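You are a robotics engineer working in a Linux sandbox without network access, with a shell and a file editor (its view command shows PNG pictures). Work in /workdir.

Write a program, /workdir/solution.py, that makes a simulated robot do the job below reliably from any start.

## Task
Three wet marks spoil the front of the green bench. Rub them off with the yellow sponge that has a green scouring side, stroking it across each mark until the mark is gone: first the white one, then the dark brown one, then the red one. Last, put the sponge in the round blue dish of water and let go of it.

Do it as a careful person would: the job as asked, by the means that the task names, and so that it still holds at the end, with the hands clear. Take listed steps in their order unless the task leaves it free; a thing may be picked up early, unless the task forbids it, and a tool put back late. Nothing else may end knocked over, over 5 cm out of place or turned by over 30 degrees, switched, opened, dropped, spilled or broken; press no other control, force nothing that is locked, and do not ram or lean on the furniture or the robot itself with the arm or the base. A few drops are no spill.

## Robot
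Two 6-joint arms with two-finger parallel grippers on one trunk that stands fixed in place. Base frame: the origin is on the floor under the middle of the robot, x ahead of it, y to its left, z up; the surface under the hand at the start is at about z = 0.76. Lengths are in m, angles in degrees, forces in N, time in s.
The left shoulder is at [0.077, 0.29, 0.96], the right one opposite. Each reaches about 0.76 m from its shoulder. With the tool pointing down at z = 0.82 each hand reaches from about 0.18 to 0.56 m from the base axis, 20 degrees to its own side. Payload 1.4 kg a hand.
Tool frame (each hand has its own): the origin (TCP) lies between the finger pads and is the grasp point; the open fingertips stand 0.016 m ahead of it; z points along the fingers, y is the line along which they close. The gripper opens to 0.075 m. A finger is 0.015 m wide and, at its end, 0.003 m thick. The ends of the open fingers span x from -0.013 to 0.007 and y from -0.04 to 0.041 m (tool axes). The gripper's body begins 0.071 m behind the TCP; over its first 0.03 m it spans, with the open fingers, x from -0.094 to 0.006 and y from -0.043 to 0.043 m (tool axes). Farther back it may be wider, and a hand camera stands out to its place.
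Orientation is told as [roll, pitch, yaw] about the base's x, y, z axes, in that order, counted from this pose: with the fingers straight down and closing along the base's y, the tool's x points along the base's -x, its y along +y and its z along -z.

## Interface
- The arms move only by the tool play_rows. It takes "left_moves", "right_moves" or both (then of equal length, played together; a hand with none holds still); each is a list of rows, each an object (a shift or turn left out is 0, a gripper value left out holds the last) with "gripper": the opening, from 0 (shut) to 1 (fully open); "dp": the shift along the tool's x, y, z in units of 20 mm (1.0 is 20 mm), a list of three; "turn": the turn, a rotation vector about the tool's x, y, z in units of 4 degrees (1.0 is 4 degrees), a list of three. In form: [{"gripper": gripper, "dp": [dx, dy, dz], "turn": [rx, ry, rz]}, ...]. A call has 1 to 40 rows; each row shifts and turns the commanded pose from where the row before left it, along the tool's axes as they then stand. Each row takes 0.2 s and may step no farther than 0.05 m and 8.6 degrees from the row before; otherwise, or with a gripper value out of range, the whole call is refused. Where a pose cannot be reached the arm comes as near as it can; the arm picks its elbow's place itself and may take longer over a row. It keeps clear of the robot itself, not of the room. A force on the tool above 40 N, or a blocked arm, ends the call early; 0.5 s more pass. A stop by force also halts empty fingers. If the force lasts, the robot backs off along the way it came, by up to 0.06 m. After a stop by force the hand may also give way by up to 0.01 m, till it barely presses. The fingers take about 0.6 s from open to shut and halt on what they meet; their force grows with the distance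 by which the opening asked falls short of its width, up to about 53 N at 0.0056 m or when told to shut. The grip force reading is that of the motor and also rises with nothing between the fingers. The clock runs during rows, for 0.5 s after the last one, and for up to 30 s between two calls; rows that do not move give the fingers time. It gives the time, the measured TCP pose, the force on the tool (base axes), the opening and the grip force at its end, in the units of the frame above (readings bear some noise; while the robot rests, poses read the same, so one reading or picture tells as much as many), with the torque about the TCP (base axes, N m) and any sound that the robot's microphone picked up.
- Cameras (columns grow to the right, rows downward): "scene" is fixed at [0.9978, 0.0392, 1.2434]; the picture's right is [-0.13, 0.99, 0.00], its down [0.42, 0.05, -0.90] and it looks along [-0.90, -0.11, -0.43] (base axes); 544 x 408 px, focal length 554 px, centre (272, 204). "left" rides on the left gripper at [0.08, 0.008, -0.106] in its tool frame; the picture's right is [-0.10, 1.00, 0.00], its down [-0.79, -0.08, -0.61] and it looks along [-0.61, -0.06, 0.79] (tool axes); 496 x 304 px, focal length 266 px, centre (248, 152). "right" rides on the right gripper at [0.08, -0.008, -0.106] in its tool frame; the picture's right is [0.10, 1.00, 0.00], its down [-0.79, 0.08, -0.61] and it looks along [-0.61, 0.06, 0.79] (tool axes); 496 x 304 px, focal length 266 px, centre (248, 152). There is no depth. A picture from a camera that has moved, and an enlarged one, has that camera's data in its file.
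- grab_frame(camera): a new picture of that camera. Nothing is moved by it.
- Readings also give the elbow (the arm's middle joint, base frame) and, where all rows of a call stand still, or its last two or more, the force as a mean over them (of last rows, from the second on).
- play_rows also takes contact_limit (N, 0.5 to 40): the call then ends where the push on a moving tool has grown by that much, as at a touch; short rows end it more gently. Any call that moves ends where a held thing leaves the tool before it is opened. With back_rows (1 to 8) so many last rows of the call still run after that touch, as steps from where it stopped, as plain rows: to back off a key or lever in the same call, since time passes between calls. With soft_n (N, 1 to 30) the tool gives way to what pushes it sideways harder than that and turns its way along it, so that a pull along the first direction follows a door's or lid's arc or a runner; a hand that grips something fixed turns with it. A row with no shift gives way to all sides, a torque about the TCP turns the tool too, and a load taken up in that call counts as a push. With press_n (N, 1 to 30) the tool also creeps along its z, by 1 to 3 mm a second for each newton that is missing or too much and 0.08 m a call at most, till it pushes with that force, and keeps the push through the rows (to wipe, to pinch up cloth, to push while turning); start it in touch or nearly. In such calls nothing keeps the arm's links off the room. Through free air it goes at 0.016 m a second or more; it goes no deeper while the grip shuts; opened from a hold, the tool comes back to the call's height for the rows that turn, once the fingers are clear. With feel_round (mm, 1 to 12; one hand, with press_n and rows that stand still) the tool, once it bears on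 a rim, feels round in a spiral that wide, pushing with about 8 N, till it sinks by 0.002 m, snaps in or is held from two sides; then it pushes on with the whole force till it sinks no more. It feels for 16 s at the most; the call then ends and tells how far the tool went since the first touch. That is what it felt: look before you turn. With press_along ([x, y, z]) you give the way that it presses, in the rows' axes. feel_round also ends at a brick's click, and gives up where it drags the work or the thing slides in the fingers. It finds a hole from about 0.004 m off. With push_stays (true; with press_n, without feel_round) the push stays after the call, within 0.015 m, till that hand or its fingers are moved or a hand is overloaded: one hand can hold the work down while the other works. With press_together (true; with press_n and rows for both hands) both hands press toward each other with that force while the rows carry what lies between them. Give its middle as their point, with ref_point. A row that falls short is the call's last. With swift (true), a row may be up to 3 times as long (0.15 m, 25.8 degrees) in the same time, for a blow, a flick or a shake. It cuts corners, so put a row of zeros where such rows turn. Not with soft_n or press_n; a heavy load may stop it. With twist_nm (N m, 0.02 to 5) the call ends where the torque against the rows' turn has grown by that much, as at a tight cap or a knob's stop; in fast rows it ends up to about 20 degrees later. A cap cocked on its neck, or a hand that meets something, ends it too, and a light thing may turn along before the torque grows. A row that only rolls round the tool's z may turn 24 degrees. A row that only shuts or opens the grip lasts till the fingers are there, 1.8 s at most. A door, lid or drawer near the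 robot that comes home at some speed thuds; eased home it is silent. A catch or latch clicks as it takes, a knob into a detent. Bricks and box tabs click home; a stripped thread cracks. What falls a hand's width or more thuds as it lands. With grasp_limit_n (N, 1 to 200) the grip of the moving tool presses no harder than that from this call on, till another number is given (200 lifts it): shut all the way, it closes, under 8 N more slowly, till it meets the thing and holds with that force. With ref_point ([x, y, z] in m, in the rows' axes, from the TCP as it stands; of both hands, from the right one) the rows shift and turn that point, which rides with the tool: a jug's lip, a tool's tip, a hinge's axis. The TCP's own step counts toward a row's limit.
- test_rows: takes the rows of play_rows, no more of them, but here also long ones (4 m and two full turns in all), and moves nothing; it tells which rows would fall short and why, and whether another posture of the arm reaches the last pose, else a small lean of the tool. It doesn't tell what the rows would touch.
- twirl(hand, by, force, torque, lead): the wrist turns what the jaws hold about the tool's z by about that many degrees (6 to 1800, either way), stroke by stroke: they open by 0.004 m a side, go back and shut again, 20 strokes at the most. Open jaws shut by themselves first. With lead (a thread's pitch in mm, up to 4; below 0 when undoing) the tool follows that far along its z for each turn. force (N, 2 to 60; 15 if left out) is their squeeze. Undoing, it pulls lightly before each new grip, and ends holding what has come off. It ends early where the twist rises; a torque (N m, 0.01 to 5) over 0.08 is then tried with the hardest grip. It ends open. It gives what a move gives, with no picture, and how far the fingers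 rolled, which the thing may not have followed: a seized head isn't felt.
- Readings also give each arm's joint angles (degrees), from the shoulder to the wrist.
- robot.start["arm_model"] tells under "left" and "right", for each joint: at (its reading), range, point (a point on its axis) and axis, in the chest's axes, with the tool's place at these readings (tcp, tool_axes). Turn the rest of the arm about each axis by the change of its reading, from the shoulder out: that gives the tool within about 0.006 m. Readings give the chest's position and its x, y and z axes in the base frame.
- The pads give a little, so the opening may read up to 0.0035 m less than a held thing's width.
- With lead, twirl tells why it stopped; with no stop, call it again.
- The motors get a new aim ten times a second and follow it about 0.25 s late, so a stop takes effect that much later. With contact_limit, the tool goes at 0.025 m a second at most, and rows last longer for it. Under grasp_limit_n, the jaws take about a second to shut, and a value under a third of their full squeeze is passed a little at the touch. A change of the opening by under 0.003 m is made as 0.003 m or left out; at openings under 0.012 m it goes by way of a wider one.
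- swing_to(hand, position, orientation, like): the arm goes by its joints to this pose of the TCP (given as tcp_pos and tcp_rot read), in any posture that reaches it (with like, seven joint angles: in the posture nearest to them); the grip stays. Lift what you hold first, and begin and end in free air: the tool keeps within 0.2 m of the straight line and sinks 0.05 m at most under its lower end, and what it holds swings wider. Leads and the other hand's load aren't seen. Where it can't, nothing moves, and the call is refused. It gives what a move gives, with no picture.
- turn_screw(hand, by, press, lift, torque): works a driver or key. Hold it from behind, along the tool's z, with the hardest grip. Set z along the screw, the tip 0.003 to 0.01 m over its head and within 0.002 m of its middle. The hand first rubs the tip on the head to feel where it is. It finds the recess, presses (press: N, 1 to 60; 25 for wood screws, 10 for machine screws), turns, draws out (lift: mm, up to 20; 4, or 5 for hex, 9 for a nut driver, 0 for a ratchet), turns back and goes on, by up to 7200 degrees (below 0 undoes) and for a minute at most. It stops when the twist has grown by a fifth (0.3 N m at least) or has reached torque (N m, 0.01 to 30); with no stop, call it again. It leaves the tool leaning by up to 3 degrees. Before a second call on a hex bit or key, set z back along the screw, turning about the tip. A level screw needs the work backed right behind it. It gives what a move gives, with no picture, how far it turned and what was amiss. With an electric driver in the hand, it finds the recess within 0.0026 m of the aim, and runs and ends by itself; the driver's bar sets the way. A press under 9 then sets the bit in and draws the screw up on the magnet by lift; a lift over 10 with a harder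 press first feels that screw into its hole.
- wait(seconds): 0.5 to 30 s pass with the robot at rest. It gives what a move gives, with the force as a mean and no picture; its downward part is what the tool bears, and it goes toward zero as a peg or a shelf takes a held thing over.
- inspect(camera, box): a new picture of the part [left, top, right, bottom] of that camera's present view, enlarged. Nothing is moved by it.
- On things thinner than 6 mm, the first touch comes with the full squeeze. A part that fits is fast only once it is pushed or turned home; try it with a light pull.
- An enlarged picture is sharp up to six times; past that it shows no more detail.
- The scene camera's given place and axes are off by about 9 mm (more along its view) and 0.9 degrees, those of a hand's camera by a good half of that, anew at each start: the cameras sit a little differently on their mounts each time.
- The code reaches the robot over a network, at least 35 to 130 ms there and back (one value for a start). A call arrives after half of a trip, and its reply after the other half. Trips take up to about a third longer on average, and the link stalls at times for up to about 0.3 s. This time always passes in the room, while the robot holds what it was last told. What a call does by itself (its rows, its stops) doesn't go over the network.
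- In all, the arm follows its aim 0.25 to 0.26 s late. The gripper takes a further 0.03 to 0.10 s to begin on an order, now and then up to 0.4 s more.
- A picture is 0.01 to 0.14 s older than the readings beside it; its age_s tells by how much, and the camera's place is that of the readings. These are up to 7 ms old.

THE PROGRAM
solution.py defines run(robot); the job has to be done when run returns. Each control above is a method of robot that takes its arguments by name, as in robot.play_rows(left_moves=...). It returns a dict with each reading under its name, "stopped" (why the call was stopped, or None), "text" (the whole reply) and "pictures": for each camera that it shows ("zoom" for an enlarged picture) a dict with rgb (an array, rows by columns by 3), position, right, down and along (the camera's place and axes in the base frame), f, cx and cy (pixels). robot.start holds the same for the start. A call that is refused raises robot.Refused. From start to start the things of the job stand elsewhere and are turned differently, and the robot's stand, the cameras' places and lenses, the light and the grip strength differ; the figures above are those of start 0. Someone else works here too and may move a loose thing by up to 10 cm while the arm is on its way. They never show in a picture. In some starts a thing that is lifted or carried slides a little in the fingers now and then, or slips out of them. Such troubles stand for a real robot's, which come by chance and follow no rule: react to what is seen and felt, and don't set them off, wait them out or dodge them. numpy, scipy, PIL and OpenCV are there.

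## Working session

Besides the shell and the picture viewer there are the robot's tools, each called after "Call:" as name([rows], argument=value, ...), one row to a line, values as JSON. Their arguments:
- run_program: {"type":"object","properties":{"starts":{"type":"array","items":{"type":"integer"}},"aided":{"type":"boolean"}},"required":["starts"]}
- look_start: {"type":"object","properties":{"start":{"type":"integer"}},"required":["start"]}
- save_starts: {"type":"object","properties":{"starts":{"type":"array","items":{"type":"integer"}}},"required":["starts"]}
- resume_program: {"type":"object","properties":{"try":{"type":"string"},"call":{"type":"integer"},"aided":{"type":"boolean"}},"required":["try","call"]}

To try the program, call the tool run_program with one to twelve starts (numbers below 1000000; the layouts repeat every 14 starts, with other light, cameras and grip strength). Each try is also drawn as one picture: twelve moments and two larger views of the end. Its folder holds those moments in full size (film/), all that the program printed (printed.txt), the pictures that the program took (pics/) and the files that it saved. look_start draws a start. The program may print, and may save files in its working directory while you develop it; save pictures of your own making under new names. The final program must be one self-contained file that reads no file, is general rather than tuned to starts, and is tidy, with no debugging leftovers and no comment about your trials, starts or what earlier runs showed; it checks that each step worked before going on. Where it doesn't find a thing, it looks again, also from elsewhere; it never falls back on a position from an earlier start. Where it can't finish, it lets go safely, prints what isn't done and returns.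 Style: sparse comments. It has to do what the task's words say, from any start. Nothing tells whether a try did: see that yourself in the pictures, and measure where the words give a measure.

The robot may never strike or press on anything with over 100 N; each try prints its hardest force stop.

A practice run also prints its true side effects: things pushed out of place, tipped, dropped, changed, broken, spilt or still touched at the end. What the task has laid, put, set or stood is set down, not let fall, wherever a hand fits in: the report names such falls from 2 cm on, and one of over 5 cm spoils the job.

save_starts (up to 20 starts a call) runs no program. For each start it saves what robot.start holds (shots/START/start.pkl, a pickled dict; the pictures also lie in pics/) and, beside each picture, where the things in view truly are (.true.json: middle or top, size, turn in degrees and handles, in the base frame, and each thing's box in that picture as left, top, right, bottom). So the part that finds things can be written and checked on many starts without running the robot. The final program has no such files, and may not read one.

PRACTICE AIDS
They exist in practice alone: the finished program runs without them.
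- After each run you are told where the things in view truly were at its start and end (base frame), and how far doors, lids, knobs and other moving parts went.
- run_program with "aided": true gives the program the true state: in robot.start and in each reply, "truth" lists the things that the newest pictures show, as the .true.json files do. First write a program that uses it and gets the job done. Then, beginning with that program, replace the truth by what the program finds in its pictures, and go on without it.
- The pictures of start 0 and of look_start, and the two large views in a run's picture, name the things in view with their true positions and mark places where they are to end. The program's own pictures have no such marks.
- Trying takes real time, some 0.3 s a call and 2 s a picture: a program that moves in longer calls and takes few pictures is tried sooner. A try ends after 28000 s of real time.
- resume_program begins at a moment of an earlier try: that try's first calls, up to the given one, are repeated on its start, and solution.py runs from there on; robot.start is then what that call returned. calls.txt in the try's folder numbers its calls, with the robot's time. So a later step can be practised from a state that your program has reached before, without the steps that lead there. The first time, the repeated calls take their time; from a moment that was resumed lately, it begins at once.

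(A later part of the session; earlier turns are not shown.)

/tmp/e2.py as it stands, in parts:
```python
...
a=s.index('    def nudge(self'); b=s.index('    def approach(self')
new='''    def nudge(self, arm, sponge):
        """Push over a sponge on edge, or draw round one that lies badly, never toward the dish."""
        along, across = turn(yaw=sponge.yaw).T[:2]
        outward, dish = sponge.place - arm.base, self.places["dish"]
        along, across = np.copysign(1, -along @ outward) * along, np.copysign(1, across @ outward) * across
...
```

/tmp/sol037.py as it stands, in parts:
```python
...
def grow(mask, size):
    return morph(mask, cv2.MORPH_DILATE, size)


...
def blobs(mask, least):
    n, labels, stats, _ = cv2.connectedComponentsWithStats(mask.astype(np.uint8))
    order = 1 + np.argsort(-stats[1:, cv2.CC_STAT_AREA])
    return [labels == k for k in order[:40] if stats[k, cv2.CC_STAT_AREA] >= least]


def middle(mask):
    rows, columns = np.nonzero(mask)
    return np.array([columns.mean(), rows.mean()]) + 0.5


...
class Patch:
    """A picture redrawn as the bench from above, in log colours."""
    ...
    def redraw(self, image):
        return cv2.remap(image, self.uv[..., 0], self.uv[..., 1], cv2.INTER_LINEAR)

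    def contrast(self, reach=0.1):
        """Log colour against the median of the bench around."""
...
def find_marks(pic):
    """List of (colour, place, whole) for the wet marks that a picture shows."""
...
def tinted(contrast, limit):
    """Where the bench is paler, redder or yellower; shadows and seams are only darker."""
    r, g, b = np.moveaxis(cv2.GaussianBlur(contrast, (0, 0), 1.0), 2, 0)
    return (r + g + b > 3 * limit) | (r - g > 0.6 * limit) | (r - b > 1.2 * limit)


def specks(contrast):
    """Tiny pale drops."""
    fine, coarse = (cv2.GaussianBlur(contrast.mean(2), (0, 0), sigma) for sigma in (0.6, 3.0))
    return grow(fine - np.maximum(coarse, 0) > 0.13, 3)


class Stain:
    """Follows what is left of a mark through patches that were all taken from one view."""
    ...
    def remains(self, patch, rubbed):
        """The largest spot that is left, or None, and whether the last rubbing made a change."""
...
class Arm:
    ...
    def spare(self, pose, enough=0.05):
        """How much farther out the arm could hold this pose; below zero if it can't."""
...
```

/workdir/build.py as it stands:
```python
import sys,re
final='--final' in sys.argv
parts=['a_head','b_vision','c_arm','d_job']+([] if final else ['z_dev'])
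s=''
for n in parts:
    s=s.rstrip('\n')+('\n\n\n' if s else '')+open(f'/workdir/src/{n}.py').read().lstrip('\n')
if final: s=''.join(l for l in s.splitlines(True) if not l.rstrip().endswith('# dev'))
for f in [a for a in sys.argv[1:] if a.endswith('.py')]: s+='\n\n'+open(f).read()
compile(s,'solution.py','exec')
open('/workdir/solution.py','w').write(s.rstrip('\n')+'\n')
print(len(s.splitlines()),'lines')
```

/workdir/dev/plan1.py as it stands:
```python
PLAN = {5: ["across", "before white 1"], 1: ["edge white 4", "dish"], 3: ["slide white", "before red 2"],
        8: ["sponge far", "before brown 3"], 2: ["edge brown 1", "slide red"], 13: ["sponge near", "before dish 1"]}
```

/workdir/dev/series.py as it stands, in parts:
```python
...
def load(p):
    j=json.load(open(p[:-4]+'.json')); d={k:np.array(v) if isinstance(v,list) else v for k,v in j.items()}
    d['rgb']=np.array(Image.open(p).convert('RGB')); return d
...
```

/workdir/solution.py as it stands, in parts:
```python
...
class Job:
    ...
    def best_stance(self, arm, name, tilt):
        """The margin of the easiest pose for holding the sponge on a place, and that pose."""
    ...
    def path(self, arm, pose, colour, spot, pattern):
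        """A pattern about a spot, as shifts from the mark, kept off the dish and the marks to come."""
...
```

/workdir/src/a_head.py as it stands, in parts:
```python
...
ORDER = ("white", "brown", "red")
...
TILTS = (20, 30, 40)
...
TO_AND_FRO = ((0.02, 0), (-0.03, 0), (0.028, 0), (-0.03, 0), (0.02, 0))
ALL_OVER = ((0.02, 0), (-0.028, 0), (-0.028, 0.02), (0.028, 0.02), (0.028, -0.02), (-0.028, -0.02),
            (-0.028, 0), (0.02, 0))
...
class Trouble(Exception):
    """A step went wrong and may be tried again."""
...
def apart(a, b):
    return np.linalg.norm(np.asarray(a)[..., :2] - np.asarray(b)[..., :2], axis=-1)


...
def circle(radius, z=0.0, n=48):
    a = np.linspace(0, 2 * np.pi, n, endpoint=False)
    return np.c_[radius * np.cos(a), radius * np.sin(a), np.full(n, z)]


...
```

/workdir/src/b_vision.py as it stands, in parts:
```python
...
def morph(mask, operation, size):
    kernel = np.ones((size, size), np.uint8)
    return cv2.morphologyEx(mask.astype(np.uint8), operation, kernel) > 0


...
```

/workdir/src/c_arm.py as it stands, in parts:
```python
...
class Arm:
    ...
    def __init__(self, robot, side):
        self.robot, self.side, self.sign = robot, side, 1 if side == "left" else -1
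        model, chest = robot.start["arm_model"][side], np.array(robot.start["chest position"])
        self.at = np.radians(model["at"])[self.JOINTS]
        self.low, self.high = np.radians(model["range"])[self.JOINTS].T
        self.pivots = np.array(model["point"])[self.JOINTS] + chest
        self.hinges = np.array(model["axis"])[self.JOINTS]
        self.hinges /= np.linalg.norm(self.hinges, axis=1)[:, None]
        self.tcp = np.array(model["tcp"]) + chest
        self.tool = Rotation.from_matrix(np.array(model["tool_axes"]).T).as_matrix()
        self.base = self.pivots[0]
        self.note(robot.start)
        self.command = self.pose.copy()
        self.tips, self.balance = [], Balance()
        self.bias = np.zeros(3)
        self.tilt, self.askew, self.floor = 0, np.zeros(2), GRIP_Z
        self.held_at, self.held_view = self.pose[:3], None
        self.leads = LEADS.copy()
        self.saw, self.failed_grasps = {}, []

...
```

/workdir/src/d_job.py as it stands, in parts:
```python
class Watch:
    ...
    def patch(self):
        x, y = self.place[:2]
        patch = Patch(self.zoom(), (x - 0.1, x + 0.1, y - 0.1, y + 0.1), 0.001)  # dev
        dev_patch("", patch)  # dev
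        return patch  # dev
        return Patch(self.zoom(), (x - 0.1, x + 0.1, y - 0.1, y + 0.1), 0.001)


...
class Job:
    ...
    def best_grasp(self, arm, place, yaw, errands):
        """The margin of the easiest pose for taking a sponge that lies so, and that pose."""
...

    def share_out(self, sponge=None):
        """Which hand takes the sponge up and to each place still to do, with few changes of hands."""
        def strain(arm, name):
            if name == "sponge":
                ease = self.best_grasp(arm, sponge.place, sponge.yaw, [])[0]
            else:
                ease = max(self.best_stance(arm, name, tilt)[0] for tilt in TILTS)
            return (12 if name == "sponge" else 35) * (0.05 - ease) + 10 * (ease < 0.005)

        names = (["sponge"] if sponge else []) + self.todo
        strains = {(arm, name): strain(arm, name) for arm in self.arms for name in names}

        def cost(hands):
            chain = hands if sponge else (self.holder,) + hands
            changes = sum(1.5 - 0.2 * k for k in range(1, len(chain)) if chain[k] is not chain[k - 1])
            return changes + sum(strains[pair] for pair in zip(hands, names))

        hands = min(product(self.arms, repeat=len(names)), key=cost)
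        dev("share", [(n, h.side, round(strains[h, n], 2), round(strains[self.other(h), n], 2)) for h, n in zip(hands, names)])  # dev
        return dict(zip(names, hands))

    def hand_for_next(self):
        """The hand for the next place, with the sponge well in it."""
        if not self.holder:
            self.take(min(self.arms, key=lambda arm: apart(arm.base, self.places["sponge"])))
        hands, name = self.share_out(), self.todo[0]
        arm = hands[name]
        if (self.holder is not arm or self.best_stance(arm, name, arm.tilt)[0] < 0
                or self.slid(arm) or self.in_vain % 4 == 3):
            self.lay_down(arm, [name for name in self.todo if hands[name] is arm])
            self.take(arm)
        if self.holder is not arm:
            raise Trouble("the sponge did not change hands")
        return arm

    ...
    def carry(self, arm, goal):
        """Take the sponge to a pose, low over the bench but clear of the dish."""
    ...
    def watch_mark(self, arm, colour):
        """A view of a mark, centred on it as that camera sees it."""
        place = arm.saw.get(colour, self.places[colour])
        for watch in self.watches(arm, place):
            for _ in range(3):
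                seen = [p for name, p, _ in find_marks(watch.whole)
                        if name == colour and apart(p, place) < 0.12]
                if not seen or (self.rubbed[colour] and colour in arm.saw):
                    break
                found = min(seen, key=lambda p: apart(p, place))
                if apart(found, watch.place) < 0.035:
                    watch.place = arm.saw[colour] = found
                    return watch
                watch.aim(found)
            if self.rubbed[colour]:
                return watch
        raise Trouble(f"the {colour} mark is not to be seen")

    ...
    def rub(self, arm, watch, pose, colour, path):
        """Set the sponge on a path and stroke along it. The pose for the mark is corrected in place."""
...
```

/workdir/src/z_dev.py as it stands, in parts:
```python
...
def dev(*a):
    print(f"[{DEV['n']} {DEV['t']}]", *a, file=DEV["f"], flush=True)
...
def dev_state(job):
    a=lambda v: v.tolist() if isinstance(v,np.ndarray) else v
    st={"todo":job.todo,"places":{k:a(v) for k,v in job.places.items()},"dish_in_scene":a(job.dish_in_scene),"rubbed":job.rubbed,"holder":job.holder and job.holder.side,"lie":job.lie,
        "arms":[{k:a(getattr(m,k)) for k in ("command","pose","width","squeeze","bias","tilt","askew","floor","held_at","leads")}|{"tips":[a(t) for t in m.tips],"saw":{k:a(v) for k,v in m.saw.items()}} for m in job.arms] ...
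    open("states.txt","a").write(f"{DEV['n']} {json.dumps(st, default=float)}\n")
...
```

```bash
cd /workdir && cp final_v3.py solution.py; grep -v "lowering\|refit\|servo" runs/043_start3016/log.txt | cut -c1-260 | head -120; python dev/check.py /tmp/chkA.png 043_start3016
```

```text
[9 9.3] survey {'white': array([0.5572, 0.0992, 0.76  ]), 'brown': array([ 0.588 , -0.0217,  0.76  ]), 'red': array([0.4572, 0.0485, 0.76  ]), 'sponge': array([0.4956, 0.2131, 0.76  ]), 'dish': array([ 0.4599, -0.2398,  0.76  ])}
[14 15.0] share [('sponge', 'left', 0.0, 11.56), ('white', 'left', 0.0, 1.23), ('brown', 'right', 0.0, 0.53), ('red', 'right', 0.0, 0.0), ('dish', 'right', 0.0, 12.28)]
[14 15.0] pick left flat [0.4843 0.2178 0.7755] 111.7190434022436 0.05 [  0.4843   0.2178   0.7865   0.     -30.     -68.281 ]
[28 28.8] gripped left [  0.4878   0.2093   0.7907   0.9    -24.7    -70.3   ] err [ 0.0003 -0.0005  0.0057] 0.0311 8.2 sponge [0.487, 0.209, 0.778] zs [0.764 0.766 0.766 0.767] rel [ 0.     -0.0009 -0.0127] dish-sponge [-0.03  -0.444]
[30 30.2] share [('white', 'left', 0.0, 1.23), ('brown', 'right', 0.0, 0.53), ('red', 'right', 0.0, 0.0), ('dish', 'right', 0.0, 12.28)]
[31 30.2] overlap 0.85 7.8 0.0308
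[37 39.2] held fit [0.567  0.0982 0.8129] [0.554  0.0955 0.8129] 0.83
[37 39.2] miss [-0.0111 -0.0074 -0.0529]
[40 41.2] held fit [0.5538 0.0936 0.8051] [0.554  0.0955 0.8051] 0.82
[40 41.2] miss [-0.0005  0.0019 -0.0451]
[48 48.2] touch left [  0.57     0.0852   0.7925   1.     -26.7    -21.9   ] err [ 0.0043 -0.0031  0.0197] 0.0311 8.8 sponge [0.573, 0.089, 0.778] zs [0.765 0.767 0.766 0.767] rel [ 0.0014  0.0046 -0.0145] dish-sponge [-0.116 -0.324]
[49 48.2] held fit [0.561  0.0927 0.7755] [0.554  0.0955 0.7755] 0.85
[49 48.2] miss [-0.0076 -0.     -0.0155]
[51 52.4] stroke 2 [ 0.0163 -0.0004  0.0232] [ 0.     -2.6     0.0013] [-0.028  0.    -0.003  0.     7.     0.   ] 9.3 [7.9, -2.2, 2.7] True
[52 54.8] stroke 0 [-0.01    0.0001  0.0243] [0.2    2.9    0.0013] [-0.004  0.     0.005  0.     2.     0.   ] 9.6 [-4.4, 2.1, 6.3] True
[53 57.4] stroke 2 [0.0063 0.0003 0.0227] [-0.2    -1.5     0.0013] [-0.0394  0.0003 -0.003   0.      8.82    0.    ] 9.6 [7.9, -2.7, 4.2] True
[54 60.0] stroke 0 [-0.0019  0.0005  0.0235] [0.     1.     0.2013] [ 0.003 -0.     0.005 -0.14   0.     0.   ] 9.0 [-0.8, 0.5, 6.0] True
[57 63.3] remains [(61, array([0.0085, 0.0251])), (36, array([-0.0036,  0.028 ])), (19, array([ 0.0054, -0.0159])), (16, array([ 0.0145, -0.0195]))] 2570 False
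[60 64.9] held fit [0.5651 0.1189 0.8121] [0.5625 0.1206 0.8121] 0.85
[60 64.9] miss [-0.003   0.0006 -0.0521]
[66 70.1] touch left [  0.5771   0.1105   0.7935   0.7    -25.9    -22.1   ] err [ 0.0056 -0.0026  0.0176] 0.0311 8.9 sponge [0.58, 0.114, 0.778] zs [0.765 0.767 0.767 0.768] rel [ 0.0014  0.0043 -0.0155] dish-sponge [-0.123 -0.349]
[67 70.1] held fit [0.567  0.1175 0.7755] [0.5625 0.1206 0.7755] 0.85
[67 70.1] miss [-0.0053  0.0011 -0.0155]
[69 74.6] stroke 2 [ 0.0046 -0.0001  0.0224] [ 0.2    -0.8    -0.0987] [-0.04    0.0001 -0.003   0.14    9.      0.    ] 9.3 [9.5, -3.6, 1.8] True
[70 77.5] stroke 0 [-0.0011 -0.0001  0.0231] [ 0.1     0.8    -0.0987] [ 0.0043 -0.0004  0.005  -0.14    0.      0.    ] 9.7 [-14.0, 5.3, 6.1] True
[71 80.3] stroke 2 [ 0.003  -0.0006  0.0223] [ 0.2    -0.5    -0.1987] [-0.04    0.0002 -0.003  -0.      9.      0.    ] 10.0 [7.2, -3.3, 3.8] True
[72 82.8] stroke 0 [ 0.0002 -0.0005  0.0227] [ 0.1     1.     -0.0987] [ 0.0051 -0.0004  0.005  -0.21    0.      0.    ] 9.8 [-8.5, 3.3, 5.7] True
[75 86.0] remains [(23, array([ 0.0065, -0.0451])), (16, array([-0.003 , -0.0406]))] 148 False
[78 89.1] held fit [0.5742 0.0735 0.8143] [0.569  0.0755 0.8143] 0.84
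[78 89.1] miss [-0.0056 -0.0001 -0.0543]
[84 94.4] touch left [  0.5833   0.0651   0.793    0.6    -25.9    -22.2   ] err [ 0.0042 -0.0034  0.0183] 0.0311 8.4 sponge [0.587, 0.069, 0.778] zs [0.765 0.767 0.766 0.767] rel [ 0.002  0.005 -0.015] dish-sponge [-0.13  -0.304]
[85 94.4] held fit [0.5741 0.0713 0.7755] [0.569  0.0755 0.7755] 0.84
[85 94.4] miss [-0.0064  0.002  -0.0155]
[87 98.8] stroke 2 [ 0.0007 -0.0008  0.0222] [-0.4    -0.2    -0.1987] [-0.04    0.0006 -0.003  -0.14    9.      0.    ] 9.0 [7.8, -2.3, 3.8] True
[88 101.6] stroke 0 [ 0.004  -0.0017  0.023 ] [-0.4     0.1     0.0013] [ 0.0049 -0.      0.005  -0.28    0.      0.    ] 9.5 [-11.9, 4.6, 4.2] True
[89 104.3] stroke 2 [ 0.0022 -0.001   0.022 ] [-0.5    -0.4     0.3013] [-0.04    0.0011 -0.003   0.14    9.      0.    ] 9.0 [7.3, -3.2, 4.1] True
[90 106.9] stroke 0 [-0.002  -0.0008  0.0225] [-0.2     0.5     0.2013] [0.0021 0.0012 0.005  0.     0.     0.    ] 9.6 [-11.6, 4.7, 5.0] True
[93 111.6] remains [] 37 False
[97 114.1] held fit [0.5595 0.0922 0.8172] [0.554  0.0955 0.8172] 0.85
[97 114.1] miss [-0.0063  0.001  -0.0572]
[100 115.7] held fit [0.5508 0.0967 0.802 ] [0.554  0.0955 0.802 ] 0.85
[100 115.7] miss [ 0.0033  0.0001 -0.042 ]
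[107 121.5] touch left [  0.5629   0.0886   0.792    0.9    -25.7    -21.9   ] err [ 0.0036 -0.0037  0.0185] 0.0311 9.2 sponge [0.565, 0.091, 0.778] zs [0.764 0.767 0.766 0.766] rel [ 0.0011  0.003  -0.014 ] dish-sponge [-0.108 -0.326]
[108 121.5] held fit [0.5529 0.0926 0.7755] [0.554  0.0955 0.7755] 0.85
[108 121.5] miss [-0.0001  0.0032 -0.0155]
[110 126.0] stroke 2 [ 0.004  -0.0016  0.0234] [ 0.     -1.      0.1013] [-0.04    0.0018 -0.003   0.49    9.      0.    ] 9.2 [7.9, -3.1, 3.2] True
[111 127.5] stroke 1 [ 0.0068 -0.0059  0.0233] [ 0.3    -0.2    -0.4987] [-0.014  0.015  0.     3.     5.     0.   ] 8.7 [-9.6, -0.6, 6.2] True
[112 129.7] stroke 0 [-0.0013 -0.005   0.0235] [-0.3     0.5    -0.2987] [0.0035 0.0017 0.005  0.14   0.     0.    ] 9.2 [-10.5, 3.4, 6.1] True
[113 131.5] stroke 3 [-0.      0.003   0.0253] [-0.1     1.      0.2013] [-0.014 -0.015  0.    -3.     5.     0.   ] 9.3 [0.1, 4.0, 4.0] True
[114 133.6] stroke 2 [ 0.0055 -0.0008  0.0235] [ 0.2    -1.2     0.4013] [-0.04    0.0029 -0.003   0.49    9.      0.    ] 9.3 [7.2, -3.0, 3.1] True
[115 135.0] stroke 1 [ 0.0144 -0.0028  0.023 ] [ 0.1    -2.2    -0.0987] [-0.0188  0.0191  0.      2.79    5.14    0.    ] 9.3 [1.5, -5.1, 3.3] True
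[116 137.1] stroke 0 [-0.0007 -0.0015  0.0236] [-0.2     0.6     0.0013] [0.0044 0.0052 0.005  0.35   0.     0.    ] 10.2 [-10.4, 3.6, 6.7] True
[119 140.5] remains [] 0 False
[120 140.5] share [('brown', 'left', 0.18, 0.0), ('red', 'left', 0.0, 0.0), ('dish', 'right', 0.0, 12.1)]
[121 140.5] overlap 0.86 8.5 0.0308
[127 148.8] held fit [0.5463 0.0064 0.8115] [0.5459 0.0026 0.8115] 0.88
[127 148.8] miss [ 0.0016 -0.0034 -0.0515]
[133 154.1] touch left [  0.55    -0.0078   0.7938   0.5    -25.8    -32.    ] err [ 0.002  -0.0036  0.0178] 0.0311 9.0 sponge [0.554, -0.004, 0.778] zs [0.764 0.767 0.766 0.767] rel [ 0.0014  0.0053 -0.0158] dish-sponge [-0.097 -0.231]
[134 154.1] held fit [0.547  0.0034 0.7755] [0.5459 0.0026 0.7755] 0.91
[134 154.1] miss [-0.0006 -0.0012 -0.0155]
[136 158.2] stroke 2 [0.0018 0.0018 0.0244] [ 0.2    -0.8    -0.0484] [-0.04    0.0035 -0.003   0.35    9.      0.    ] 9.3 [11.0, -7.5, 1.8] True
[137 160.3] stroke 0 [0.0013 0.0031 0.0249] [0.3    0.4    0.0516] [0.0049 0.0063 0.005  0.49   0.     0.    ] 8.9 [-12.8, 9.3, 5.0] True
[138 162.5] stroke 2 [0.0019 0.0008 0.024 ] [ 0.4    -0.8    -0.1484] [-0.04    0.0022 -0.003   0.21    9.      0.    ] 9.4 [8.8, -5.0, 3.6] True
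[139 164.7] stroke 0 [0.0002 0.0012 0.0237] [0.5    0.4    0.0516] [0.004  0.0041 0.005  0.28   0.     0.    ] 9.8 [7.0, -4.8, 6.4] True
[142 168.8] remains [(25, array([ 0.0107, -0.0214]))] 2003 False
[145 171.6] held fit [ 0.5357 -0.0047  0.8124] [ 0.5413 -0.0073  0.8124] 0.88
[145 171.6] miss [ 0.0061  0.0008 -0.0524]
[147 172.4] held fit [ 0.5366 -0.0051  0.8067] [ 0.5413 -0.0073  0.8067] 0.89
[147 172.4] miss [ 0.0051  0.0007 -0.0467]
[153 177.5] touch left [  0.5415  -0.0193   0.7953   0.8    -25.9    -31.9   ] err [ 0.0012 -0.0046  0.0176] 0.0311 8.5 sponge [0.546, -0.016, 0.778] zs [0.765 0.767 0.767 0.767] rel [ 0.0021  0.0052 -0.0173] dish-sponge [-0.089 -0.219]
[154 177.5] held fit [ 0.5391 -0.0091  0.7755] [ 0.5413 -0.0073  0.7755] 0.89
[154 177.5] miss [ 0.0009  0.0027 -0.0155]
[156 181.5] stroke 2 [-0.0015 -0.001   0.022 ] [-0.1     0.     -0.0484] [-0.04    0.0017 -0.003  -0.07    9.      0.    ] 9.3 [7.4, -4.1, 3.9] True
[157 183.7] stroke 0 [ 0.0003 -0.0012  0.024 ] [0.     0.1    0.0516] [ 0.0039  0.0033  0.005  -0.07    0.      0.    ] 9.2 [2.3, -2.5, 4.8] True
[158 185.8] stroke 2 [-0.0012 -0.0016  0.0221] [-0.2     0.3     0.3516] [-0.039   0.0024 -0.003  -0.      9.      0.    ] 9.3 [10.6, -7.1, 1.8] True
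[159 188.0] stroke 0 [-0.002  -0.0003  0.0226] [0.     0.3    0.1516] [ 0.0037  0.0041  0.005  -0.07    0.      0.    ] 8.8 [-13.6, 8.5, 4.7] True
[162 192.3] remains [] 61 False
[166 195.7] held fit [0.5437 0.0057 0.8128] [0.5492 0.0008 0.8128] 0.9
[166 195.7] miss [ 0.0073 -0.0012 -0.0528]
[168 196.6] held fit [0.5445 0.0052 0.8094] [0.5492 0.0008 0.8094] 0.9
[168 196.6] miss [ 0.0063 -0.0012 -0.0494]
[169 196.6] held fit [0.5445 0.0051 0.8094] [0.5492 0.0008 0.8094] 0.9
[169 196.6] miss [ 0.0063 -0.0012 -0.0494]
[170 196.6] held fit [0.544  0.0056 0.8094] [0.5492 0.0008 0.8094] 0.91
[170 196.6] miss [ 0.007  -0.0013 -0.0494]
[176 201.9] touch left [  0.5451  -0.0093   0.7942   0.7    -25.5    -32.    ] err [ 0.0009 -0.0032  0.0181] 0.0311 8.8 sponge [0.549, -0.006, 0.778] zs [0.764 0.767 0.767 0.767] rel [ 0.0016  0.0049 -0.0162] dish-sponge [-0.092 -0.229]
[177 201.9] held fit [0.5424 0.0017 0.7755] [0.5492 0.0008 0.7755] 0.88
[177 201.9] miss [ 0.0063  0.0028 -0.0155]
[179 205.8] stroke 2 [-0.0002 -0.0018  0.0239] [ 0.2    -0.5     0.1516] [-0.0381  0.0035 -0.003   0.14    8.79    0.    ] 9.4 [7.9, -5.1, 2.2] True
[180 207.2] stroke 1 [-0.0049  0.001   0.0247] [ 0.6     1.1    -0.3484] [-0.026   0.0211  0.      2.72    6.68    0.    ] 9.1 [3.9, -5.5, 3.7] True
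[181 209.0] stroke 0 [ 0.0007 -0.0008  0.0228] [ 0.      0.2    -0.1484] [ 0.0051  0.0043  0.005  -0.07    0.      0.    ] 9.9 [7.9, -5.0, 5.8] True
[182 210.9] stroke 3 [-0.     -0.0011  0.0248] [0.8    0.1    0.1516] [-0.014  -0.0171  0.     -2.93    4.3     0.    ] 8.8 [4.3, -1.2, 4.9] True
[183 212.7] stroke 2 [0.0004 0.0018 0.0239] [ 0.4    -0.2     0.2516] [-0.038   0.0048 -0.003  -0.      9.      0.    ] 9.7 [8.7, -5.0, 3.0] True
[184 214.1] stroke 1 [ 0.0022 -0.0044  0.0234] [ 0.     -0.6    -0.2484] [-0.0226  0.0204  0.      2.3     5.91    0.    ] 9.1 [-3.0, -2.6, 4.4] True
[185 215.8] stroke 0 [-0.005  -0.0052  0.0245] [-0.7     0.4    -0.1484] [ 0.0046  0.0049  0.005  -0.07    0.      0.    ] 8.6 [-11.0, 6.5, 4.3] True
[188 219.9] remains [] 55 False
[191 222.6] held fit [0.5406 0.0043 0.8133] [0.546  0.0029 0.8133] 0.89
[191 222.6] miss [ 0.0053  0.0017 -0.0533]
[197 227.8] touch left [  0.5446  -0.0099   0.7951   0.7    -25.6    -32.    ] err [-0.0009 -0.0038  0.0187] 0.0311 8.5 sponge [0.549, -0.006, 0.778] zs [0.765 0.767 0.767 0.767] rel [ 0.0017  0.0056 -0.0171] dish-sponge [-0.092 -0.229]
[198 227.8] held fit [0.542  0.0015 0.7755] [0.546  0.0029 0.7755] 0.89
[198 227.8] miss [ 0.0027  0.0032 -0.0155]
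[200 231.7] stroke 2 [-0.0002 -0.0012  0.0235] [-0.2    -0.4     0.1516] [-0.0383  0.0035 -0.003  -0.28    9.      0.    ] 9.6 [7.9, -5.5, 2.7] True
[201 233.2] stroke 1 [-0.0053  0.0036  0.0238] [ 0.1     1.1    -0.0484] [-0.0241  0.0235  0.      2.3     6.33    0.    ] 8.8 [-6.8, 0.6, 4.0] True
[202 235.0] stroke 0 [-0.004   0.0038  0.024 ] [-0.1     0.5     0.0516] [0.0054 0.0085 0.005  0.42   0.     0.    ] 9.5 [-7.2, 3.3, 5.0] True
[203 236.9] stroke 3 [-0.     -0.0005  0.0252] [-0.5     0.1     0.4516] [-0.014  -0.0163  0.     -3.49    4.23    0.    ] 9.0 [4.2, 1.1, 3.9] True
[204 238.7] stroke 2 [-0.0006  0.0027  0.0238] [ 0.     -0.3     0.4516] [-0.0382  0.0044 -0.003  -0.14    9.      0.    ] 9.8 [9.1, -4.3, 3.5] True
[205 240.3] stroke 1 [-0.0004  0.0007  0.0246] [ 0.3     0.1    -0.1484] [-0.0204  0.021   0.      2.23    5.56    0.    ] 9.0 [0.7, -4.8, 3.3] True
[206 242.0] stroke 0 [ 0.0009 -0.0006  0.0248] [ 0.      0.1    -0.0484] [0.0056 0.0057 0.005  0.49   0.     0.    ] 9.7 [2.0, -2.2, 4.4] True
[209 246.2] remains [] 0 False
[210 246.2] share [('red', 'left', 0.0, 0.0), ('dish', 'right', 0.0, 12.1)]
[211 246.2] overlap 0.85 7.8 0.0308
[217 253.1] held fit [0.4441 0.0427 0.8093] [0.4534 0.0428 0.8093] 0.89
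[217 253.1] miss [ 0.0077  0.0052 -0.0493]
[219 253.9] held fit [0.4512 0.0395 0.8069] [0.4534 0.0428 0.8069] 0.9
[219 253.9] miss [-0.      0.0039 -0.0469]
[226 259.9] touch left [  0.4671   0.0278   0.7915   0.8    -26.3    -33.5   ] err [-0.0015 -0.0069  0.0176] 0.0311 9.1 sponge [0.468, 0.029, 0.777] zs [0.764 0.767 0.766 0.766] rel [ 0.0001  0.0015 -0.0145] dish-sponge [-0.011 -0.264]
[227 259.9] held fit [0.4534 0.0338 0.7755] [0.4534 0.0428 0.7755] 0.87
[227 259.9] miss [-0.005   0.0075 -0.0155]
[229 264.4] stroke 2 [ 0.0068 -0.0042  0.0205] [ 0.     -1.1    -0.1791] [-0.0377  0.0025 -0.003  -0.14    9.      0.    ] 9.5 [5.6, -4.2, 3.0] True
[230 267.2] stroke 0 [-0.0105 -0.0022  0.0197] [ 0.2     2.7    -0.0791] [0.0049 0.0062 0.005  0.49   0.     0.    ] 9.6 [-3.2, 0.4, 7.4] True
```

View /tmp/chkA.png

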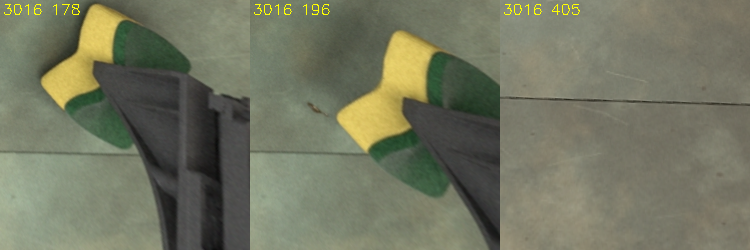

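```bash
cd /workdir && ls shots | head -30 | tr '\n' ' '; cat > dev/margins.py <<'E'
import sys,re,glob,pickle,numpy as np
sys.path.insert(0,'/workdir')
import solution as S
from numpy import array
class R:
    Refused=Exception
for lay in range(14):
    logs=[p for p in sorted(glob.glob('runs/0[34]*_start*/log.txt')) if int(re.search(r'start(\d+)',p).group(1))%14==lay]
    P=[]
    for p in logs:
        m=re.search(r'survey (\{.*\})',open(p).read())
        if m:
            d=eval(m.group(1))
            if len(d)==5: P.append(d)
    places={k:np.median([d[k] for d in P],0) for k in P[0]}
    R.start=pickle.load(open(f'shots/{lay}/start.pkl','rb'))
    job=S.Job(R); job.places=places
    out=f'{lay:2d} n={len(P)} '
    for name in S.ORDER+('dish',):
        out+=f' | {name[0]} '+' '.join('/'.join(f'{1000*job.best_stance(a,name,t)[0]:4.0f}' for t in S.TILTS) for a in job.arms)
    print(out)
E
python dev/margins.py; grep -n "remains" -B3 -A12 src/b_vision.py | head -70
```

```text
0 1 10 100 101 102 103 104 105 106 107 108 109 11 110 111 112 113 114 115 116 117 118 119 12 120 121 122 123 124  0 n=3  | w   50/  50/  50    5/  45/  50 | b  -30/  15/  50   45/  31/  27 | r   50/  50/  50   43/  44/  44 | d   10/  50/  50   50/  50/  50
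 1 n=7  | w   50/  50/  50  -35/  10/  50 | b  -10/  30/  50    5/  35/  50 | r   50/  50/  50   50/  50/  50 | d   20/  50/  50   50/  50/  50
 2 n=3  | w   50/  50/  50    0/  40/  50 | b    5/  45/  50  -40/   0/  40 | r   50/  50/  50   50/  50/  50 | d -110/-110/ -85   40/  50/  50
 3 n=7  | w   50/  50/  50  -60/ -20/  20 | b   25/  50/  50  -10/  35/  50 | r   50/  50/  50   45/  50/  50 | d  -40/   5/  45   50/  50/  50
 4 n=1  | w  -15/  30/  50  -65/ -25/  15 | b -100/ -55/ -15  -40/   0/  45 | r   45/  50/  50   45/  50/  50 | d -110/-110/ -90   50/  50/  50
 5 n=4  | w   50/  50/  50  -50/ -10/  30 | b  -25/  15/  50  -10/  30/  50 | r   50/  50/  50   50/  50/  50 | d  -75/ -30/  10   50/  50/  50
 6 n=3  | w   45/  50/  50  -45/  -5/  35 | b  -35/   5/  50  -10/  31/  50 | r   50/  50/  50   50/  50/  50 | d  -95/ -50/ -10   50/  50/  50
 7 n=5  | w   40/  50/  50  -55/ -10/  30 | b  -40/   5/  45  -10/  31/  35 | r   50/  50/  50   50/  49/  50 | d   25/  50/  50   50/  50/  50
 8 n=3  | w  -30/  15/  50  -75/ -35/   5 | b -110/ -75/ -35  -55/ -10/  30 | r   35/  50/  50   35/  50/  50 | d -110/-110/-105   50/  50/  50
 9 n=2  | w   50/  50/  50 -100/ -60/ -15 | b  -25/  15/  50  -55/ -10/  30 | r   50/  50/  50   10/  50/  50 | d  -45/  -5/  35   50/  50/  50
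10 n=1  | w  -15/  25/  50  -75/ -35/   5 | b -105/ -60/ -20  -50/ -10/  30 | r   45/  50/  50   35/  50/  50 | d -110/-110/ -75   50/  50/  50
11 n=2  | w   40/  50/  50  -60/ -20/  20 | b  -45/   0/  40  -20/  20/  50 | r   50/  50/  50   45/  50/  50 | d -110/ -85/ -45   50/  50/  50
12 n=2  | w   25/  50/  50 -110/ -75/ -35 | b  -45/  -5/  35  -75/ -35/  10 | r   50/  50/  50  -15/  30/  50 | d -100/ -55/ -15   50/  50/  50
13 n=3  | w   50/  50/  50  -20/  25/  50 | b   10/  50/  50   25/  45/  50 | r   50/  50/  50   50/  50/  50 | d   20/  50/  50   50/  50/  50
330-        for other in others:
331-            self.zone &= apart(patch.points, other) > 0.045
332-
333:    def remains(self, patch, rubbed):
334-        """The largest spot that is left, or None, and whether the last rubbing made a change."""
335-        before, self.now = self.now, patch.contrast(0.06)
336-        zone = self.zone & ~grow(~patch.free, 7)
337-        if zone[self.unknown].sum() < 0.6 * self.zone[self.unknown].sum():
338-            raise Trouble("the mark is hidden")
339-        changed = tinted(before - self.now, 0.055) | tinted(self.now - before, 0.055)
340-        changed = zone & morph(changed, cv2.MORPH_OPEN, 2)
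341-        new = tinted(self.now - self.first, 0.1) & tinted(self.now, 0.07)
342-        left = zone & (np.where(self.unknown, tinted(self.now, 0.15), new) | specks(self.now))
343-        self.blot = (zone & morph(tinted(self.now, 0.2), cv2.MORPH_OPEN, 5)).sum() > 40
344-        if not self.blot:
345-            self.zone &= ~grow(left & ~grow(changed, 7) & (apart(patch.points, rubbed) < 0.03), 3)
346-        spots = blobs(left & self.zone, 4)
347:        dev("remains", [(s.sum(), patch.points[s].mean(0)[:2] - rubbed[:2]) for s in spots[:4]], changed.sum(), self.blot)  # dev
348-        return patch.points[spots[0]].mean(0) if spots else None, bool(blobs(changed, 40))
349-
350-
351-def still_between_fingers(first, second):
352-    """Whether the strip between the fingers stayed as it was in two pictures of a rising hand."""
353-    a, b = (np.diff(cv2.GaussianBlur(Colours(pic).log[:170, 215:280].mean(1), (1, 0), 0, sigmaY=2), axis=0)
354-            for pic in (first, second))
355-    alike = max((a * np.roll(b, rows, 0)).sum() for rows in range(-7, 8))
356-    dev("left behind", alike / np.linalg.norm(a) / np.linalg.norm(b))  # dev
357-    return alike > 0.5 * np.linalg.norm(a) * np.linalg.norm(b)
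358-
359-
```

```bash
cd /workdir && cat dev/stain.py dev/pat.py dev/bench.py; ls -d runs/0[34]*_start*/log.pkl | wc -l; ls runs | cut -c1-3 | sort | uniq -c | tail -16; nproc; df -h . | tail -1
```

```text
import sys,pickle,cv2,numpy as np
sys.path.insert(0,'/workdir'); import solution as S
S.dev=lambda *a:None
rows=[]; T=200
for d in sys.argv[2:]:
    L=pickle.load(open(f'runs/{d}/log.pkl','rb'))['patches']; ims=[]; last=None; k=0
    for n,c,pic,lo,hi in L[:int(sys.argv[0] and 40)]:
        p=S.Patch(pic,(lo[0],hi[0]+1e-4,lo[1],hi[1]+1e-4),.001); im=p.redraw(pic['rgb'])[:199,:199,::-1].copy()
        place=(lo+hi)/2
        if last is None or np.abs(lo-last).max()>1e-6:
            marks=[m[1] for m in S.find_marks(pic) if S.apart(m[1],place)>0.06]
            st=S.Stain(p,place,marks,True); spot=place; txt='first'; k=0
        else:
            k+=1
            if k>6: continue
            try:
                s,ch=st.remains(p,spot)
            except S.Trouble as e: s,ch=None,'hid'
            txt=f'{ch} {st.blot}'
            spot=place if s is None else s
            if s is not None: cv2.circle(im,(int((s[1]-lo[1])*1000),int((s[0]-lo[0])*1000)),9,(255,0,255),1)
        last=lo
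        cv2.putText(im,f'{d[9:]}:{n} {txt}',(2,12),0,.4,(0,255,255),1); ims.append(im)
    rows+=ims
C=9
while len(rows)%C: rows.append(rows[0]*0)
cv2.imwrite(sys.argv[1],np.vstack([np.hstack(rows[k:k+C]) for k in range(0,len(rows),C)]))
import sys,pickle,cv2,numpy as np
sys.path.insert(0,'/workdir'); import solution as S
rows=[]
for d in sys.argv[2:]:
    L=pickle.load(open(f'runs/{d}/log.pkl','rb'))['patches']; ims=[]
    for n,c,pic,lo,hi in L:
        p=S.Patch(pic,(lo[0],hi[0],lo[1],hi[1]),.001); im=p.redraw(pic['rgb'])[:199,:199,::-1].copy()
        cv2.putText(im,f'{d[9:]}: {n}',(2,12),0,.4,(0,255,255),1); ims.append(cv2.resize(im,(160,160),interpolation=cv2.INTER_AREA))
    rows+= [ims[k:k+12] for k in range(0,len(ims),12)]
W=max(len(r) for r in rows)
cv2.imwrite(sys.argv[1],np.vstack([np.hstack(r+[r[0]*0]*(W-len(r))) for r in rows]))
import sys,pickle,cv2,numpy as np
sys.path.insert(0,'/workdir'); import solution as S
ims=[]
for d in sys.argv[2:]:
    B=pickle.load(open(f'runs/{d}/log.pkl','rb'))['bench']
    if len(B)<4: continue
    t=[S.Patch(p,(c[0]-.09,c[0]+.0895,c[1]-.1,c[1]+.0995),.0007).redraw(p['rgb'])[:257,:285,::-1] for p,c in B]
    im=np.vstack([np.hstack(t[:2]),np.hstack(t[2:])]).copy(); cv2.putText(im,d,(2,12),0,.5,(0,255,255),1); ims.append(im)
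while len(ims)%3: ims.append(ims[0]*0)
cv2.imwrite(sys.argv[1],np.vstack([np.hstack(ims[k:k+3]) for k in range(0,len(ims),3)]))
47
      6 028
     12 029
      6 030
      6 031
      1 032
      6 033
      4 034
      2 035
      1 036
      7 037
      3 038
     12 039
      6 040
     12 041
     12 042
      1 043
2
/dev/vda        252G  9.5G   72G  12% /
```

```bash
cd /workdir && cat > dev/left.py <<'E'
"""What the last patch of each mark still shows, at several contrast limits."""
import sys,pickle,cv2,numpy as np,glob
sys.path.insert(0,'/workdir'); import solution as S
S.dev=lambda *a:None
ims=[]
for f in sorted(glob.glob('runs/*/log.pkl')):
    d=f.split('/')[1]
    try: L=pickle.load(open(f,'rb'))['patches']
    except Exception as e: continue
    groups=[]
    for x in L:
        if not groups or np.abs(x[3]-groups[-1][-1][3]).max()>1e-6: groups.append([])
        groups[-1].append(x)
    for g in groups:
        if len(g)<3: continue
        n,c,pic,lo,hi=g[0]; area=(lo[0],hi[0]+1e-4,lo[1],hi[1]+1e-4); place=(lo+hi)/2
        p=S.Patch(pic,area,.001)
        marks=[m[1] for m in S.find_marks(pic) if S.apart(m[1],place)>0.06]
        st=S.Stain(p,place,marks,True)
        q=S.Patch(g[-1][2],area,.001); now=q.contrast(0.06)
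        zone=st.zone&~S.grow(~q.free,7)
        new=S.tinted(now-st.first,0.1)
        cnt=[int((zone&S.tinted(now,l)&(st.unknown|new)).sum()) for l in (.15,.2,.25,.3,.4)]
        sp=int((zone&S.specks(now)).sum())
        if cnt[0]>=4 or sp:
            print(d,g[-1][0],len(g)-1,cnt,sp,flush=True)
            im=cv2.resize(q.redraw(g[-1][2]['rgb'])[:199,:199,::-1],(300,300))
            for b in S.blobs(zone&((S.tinted(now,.15)&(st.unknown|new))|S.specks(now)),4):
                m=S.middle(b)*1.5; cv2.circle(im,(int(m[0]),int(m[1])),16,(255,0,255),1)
            cv2.putText(im,f'{d}:{g[-1][0]} {cnt} {sp}',(2,12),0,.38,(0,255,255),1); ims.append(im)
pickle.dump(ims,open('/tmp/left.pkl','wb'))
E
time python dev/left.py
```

```text
010_start0 334 7 [673, 616, 557, 503, 340] 0
010_start0 473 6 [53, 41, 31, 21, 0] 0
020_start26 95 3 [0, 0, 0, 0, 0] 15
real	0m34.565s
user	0m29.001s
sys	0m3.021s
```

```bash
cd /workdir && cat dev/ed.py && cp -r src dev/old/src_v3 && python - <<'E'
import sys; sys.path.insert(0,'dev')
def sub(p,old,new):
    s=open(p).read(); assert s.count(old)==1,(s.count(old),old); open(p,'w').write(s.replace(old,new))
V,J='src/b_vision.py','src/d_job.py'
sub(V,'''        self.blot = (zone & morph(tinted(self.now, 0.2), cv2.MORPH_OPEN, 5)).sum() > 40
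        if not self.blot:
            self.zone &= ~grow(left & ~grow(changed, 7) & (apart(patch.points, rubbed) < 0.03), 3)
''','''        strong = zone & tinted(self.now, 0.2)
        self.blot = morph(strong, cv2.MORPH_OPEN, 5).sum() > 40
        # What is faint and stays the same under the sponge belongs to the bench
        if not self.blot:
            self.zone &= ~grow(left & ~grow(changed | strong, 7) & (apart(patch.points, rubbed) < 0.03), 3)
''')
sub(J,'''    def share_out(self, sponge=None):
        """Which hand takes the sponge up and to each place still to do, with few changes of hands."""
        def strain(arm, name):
            if name == "sponge":
                ease = self.best_grasp(arm, sponge.place, sponge.yaw, [])[0]
            else:
                ease = max(self.best_stance(arm, name, tilt)[0] for tilt in TILTS)
            return (12 if name == "sponge" else 35) * (0.05 - ease) + 10 * (ease < 0.005)
''','''    def best_tilt(self, arm, name):
        """The least strain of a hand at a place, a new grip counted in, and the lean for that."""
        def strain(tilt):
            ease = self.best_stance(arm, name, tilt)[0]
            regrip = arm is self.holder and tilt != arm.tilt
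            return 35 * (0.05 - ease) + 2 * (ease < 0.02) + 10 * (ease < 0.005) + 1.5 * regrip

        return min((strain(tilt), tilt) for tilt in TILTS)

    def share_out(self, sponge=None):
        """Which hand takes the sponge up and to each place still to do, with few changes of hands."""
        def strain(arm, name):
            if name != "sponge":
                return self.best_tilt(arm, name)[0]
            ease = self.best_grasp(arm, sponge.place, sponge.yaw, [])[0]
            return 12 * (0.05 - ease) + 10 * (ease < 0.005)
''')
sub(J,'''        if (self.holder is not arm or self.best_stance(arm, name, arm.tilt)[0] < 0
''','''        if (self.holder is not arm or self.best_tilt(arm, name)[1] != arm.tilt
''')
sub(J,'''        place = arm.saw.get(colour, self.places[colour])
''','''        place = self.places[colour] + arm.offsets.get(colour, 0)
''')
sub(J,'''(self.rubbed[colour] and colour in arm.saw)''','''(self.rubbed[colour] and colour in arm.offsets)''')
sub(J,'''                    watch.place = arm.saw[colour] = found
''','''                    watch.place, arm.offsets[colour] = found, found - self.places[colour]
''')
sub('src/c_arm.py','self.saw, self.failed_grasps','self.offsets, self.failed_grasps')
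sub('src/z_dev.py','"saw":{k:a(v) for k,v in m.saw.items()}','"offsets":{k:a(v) for k,v in m.offsets.items()}')
E
grep -n "saw" -r src dev/inject.py dev/plan1.py; grep -n -A28 "def wipe" src/d_job.py; sed -n 26,66p src/d_job.py; tail -14 src/d_job.py
```

```text
def sub(path, old, new, count=1):
    s=open('/workdir/src/'+path+'.py').read()
    assert old in s, (path, old[:80])
    open('/workdir/src/'+path+'.py','w').write(s.replace(old,new,count))
477:    def wipe(self, arm, colour):
478-        """Rub what shows of a mark, then its whole place till that makes no more change."""
479-        pose = arm.holding(self.best_stance(arm, colour, arm.tilt)[1])
480-        aside = shifted(pose, -0.055, arm.sign * 0.07, 0.08)
481-        self.carry(arm, aside)
482-        watch = self.watch_mark(self.other(arm), colour)
483-        others = [self.places[name] - self.places[colour] + watch.place for name in self.todo[1:-1]]
484-        stain = Stain(watch.patch(), watch.place, others, not self.rubbed[colour])
485-        spot, blind_rounds = watch.place, 0
486-        while True:
487-            blind = spot is None
488-            blind_rounds += blind
489-            spot = watch.place if blind else spot
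490-            path = self.path(arm, pose, colour, spot - watch.place, ALL_OVER if blind else TO_AND_FRO)
491-            self.rub(arm, watch, pose, colour, path)
492-            self.carry(arm, aside)
493-            spot, changed = stain.remains(watch.patch(), spot)
494-            if spot is None and blind and (not changed or blind_rounds > 2):
495-                return
496-            if self.rubbed[colour] >= 12:
497-                if stain.blot:
498-                    raise Trouble(f"the {colour} mark has not come off")
499-                return
500-            if self.follow_dish() and self.room(pose) < -0.02:
501-                raise Trouble("the dish is in the way")
502-
503-    def path(self, arm, pose, colour, spot, pattern):
504-        """A pattern about a spot, as shifts from the mark, kept off the dish and the marks to come."""
505-        def clear(shift):

# ---------------------------------------------------------------- the job

class Job:
    def __init__(self, robot):
        self.robot = robot
        self.arms = [Arm(robot, "left"), Arm(robot, "right")]
        self.todo = list(ORDER) + ["dish"]
        self.places = {}
        self.balance, self.dish_in_scene = Balance(), None
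        self.rubbed = dict.fromkeys(ORDER, 0)
        self.holder, self.lie = None, "flat"
        self.setbacks = self.in_vain = 0
        self.troubles = (Trouble, robot.Refused, ValueError, cv2.error)

    def other(self, arm):
        return self.arms[arm is self.arms[0]]

    def do(self):
        upset = False
        while self.todo and self.setbacks < 20:
            dev_state(self)  # dev
            try:
                if upset:
                    self.regroup()
                upset = False
                self.step()
                print("done:", self.todo.pop(0))
                self.in_vain = 0
            except self.troubles as trouble:
                dev("TROUBLE", trouble)  # dev
                print("setback:", trouble)
                upset = True
                self.setbacks += 1
                self.in_vain += 1

    def step(self):
        if not self.places:
            self.survey(ORDER + ("sponge", "dish"))
        self.follow_dish()
        if self.todo[0] != "dish":

def run(robot):
    dev_start(robot)  # dev
    job = Job(robot)
    try:  # dev
        job.do()  # dev
        job.leave()  # dev
    finally:  # dev
        dev_end(job)  # dev
    return print("not done:", job.todo) if job.todo else None  # dev
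    job.do()
    job.leave()
    if job.todo:
        print("not done:", ", ".join(job.todo))
```

```bash
cd /workdir && python - <<'E'
def sub(p,old,new):
    s=open(p).read(); assert s.count(old)==1,(s.count(old),old); open(p,'w').write(s.replace(old,new))
J='src/d_job.py'
sub(J,'''        spot, blind_rounds = watch.place, 0
        while True:
            blind = spot is None
            blind_rounds += blind
            spot = watch.place if blind else spot
            path = self.path(arm, pose, colour, spot - watch.place, ALL_OVER if blind else TO_AND_FRO)
            self.rub(arm, watch, pose, colour, path)
            self.carry(arm, aside)
            spot, changed = stain.remains(watch.patch(), spot)
            if spot is None and blind and (not changed or blind_rounds > 2):
                return
            if self.rubbed[colour] >= 12:
                if stain.blot:
                    raise Trouble(f"the {colour} mark has not come off")
                return
''','''        spot, blind_rounds, idle_rounds = watch.place, 0, 0
        while True:
            blind = spot is None
            blind_rounds += blind
            aim = watch.place if blind else spot
            path = self.path(arm, pose, colour, aim - watch.place, ALL_OVER if blind else TO_AND_FRO)
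            dev("path", colour, "clipped by", np.mean(path, 0)[:2] - (aim - watch.place)[:2], "spare", arm.spare(pose), arm.side, arm.tilt)  # dev
            self.rub(arm, watch, pose, colour, path)
            self.carry(arm, aside)
            spot, changed = stain.remains(watch.patch(), watch.place + np.mean(path, 0))
            if spot is None and blind and (not changed or blind_rounds > 2):
                return
            if self.rubbed[colour] >= 16:
                if stain.blot:
                    raise Trouble(f"the {colour} mark has not come off")
                if spot is not None:
                    self.traces.append(f"the last trace of the {colour} mark")
                return
            idle = spot is not None and not changed and apart(spot, aim) < 0.01
            idle_rounds = idle_rounds + 1 if idle else 0
            if idle_rounds > 1:
                self.places[colour] = self.places[colour] + (spot - watch.place) / 2
                raise Trouble(f"the sponge does not get at what is left of the {colour} mark")
''')
sub(J,'''        self.todo = list(ORDER) + ["dish"]
''','''        self.todo, self.traces = list(ORDER) + ["dish"], []
''')
sub(J,'''                print("done:", self.todo.pop(0))
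''','''                self.todo.pop(0)
''')
sub(J,'''    return print("not done:", job.todo) if job.todo else None  # dev
''','''    return print("not done:", job.traces + job.todo) if job.traces + job.todo else print("done")  # dev
''')
sub(J,'''    if job.todo:
        print("not done:", ", ".join(job.todo))''','''    undone = job.traces + job.todo
    print("not done: " + ", ".join(undone) if undone else "done")''')
E
cat > dev/cramp.py <<'E'
# test only: the old, careless choice of grip for the first attempt at each mark
_best_tilt = Job.best_tilt
def _careless(self, arm, name):
    if not self.setbacks and arm is self.holder and name == "brown" and arm.side == "left":
        return 0.0, arm.tilt
    return _best_tilt(self, arm, name)
Job.best_tilt = _careless
E
python build.py dev/cramp.py
```

```text
1438 lines
```

Call:
run_program(starts=[3016,3015,3019,3021], aided=true)

```text
start 3016: the program ran to its end; ended at 343 s after 302 calls; force stops 0; side effects: none; picture: runs/044_start3016/film.png
truly, at the start (base frame, m): sponge middle [0.486, 0.213, 0.776]; blue water dish middle [0.457, -0.235, 0.787], turned 154.0 degrees
truly, at the end (base frame, m): sponge middle [0.458, -0.23, 0.78]; blue water dish middle [0.457, -0.235, 0.787], turned 154.0 degrees
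done

start 3015: the program ran to its end; ended at 426 s after 373 calls; force stops 0; side effects: none; picture: runs/044_start3015/film.png
truly, at the start (base frame, m): sponge middle [0.511, 0.193, 0.776]; blue water dish middle [0.465, -0.211, 0.787], turned 89.0 degrees
truly, at the end (base frame, m): sponge middle [0.464, -0.202, 0.78]; blue water dish middle [0.465, -0.211, 0.787], turned 89.0 degrees
done

start 3019: the program ran to its end; ended at 365 s after 305 calls; force stops 0; side effects: none; picture: runs/044_start3019/film.png
truly, at the start (base frame, m): sponge middle [0.503, 0.236, 0.776]; blue water dish middle [0.423, -0.198, 0.787], turned -51.0 degrees; steel strip middle [0.686, 0.346, 0.761], turned 57.0 degrees
truly, at the end (base frame, m): sponge middle [0.424, -0.19, 0.78]; blue water dish middle [0.423, -0.198, 0.787], turned -51.0 degrees
done

start 3021: the program ran to its end; ended at 424 s after 351 calls; force stops 0; side effects: none; picture: runs/044_start3021/film.png
truly, at the start (base frame, m): sponge middle [0.491, 0.206, 0.776]; blue water dish middle [0.467, -0.265, 0.787], turned -16.0 degrees
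truly, at the end (base frame, m): sponge middle [0.467, -0.257, 0.78]; blue water dish middle [0.468, -0.265, 0.787], turned -16.0 degrees
done
```

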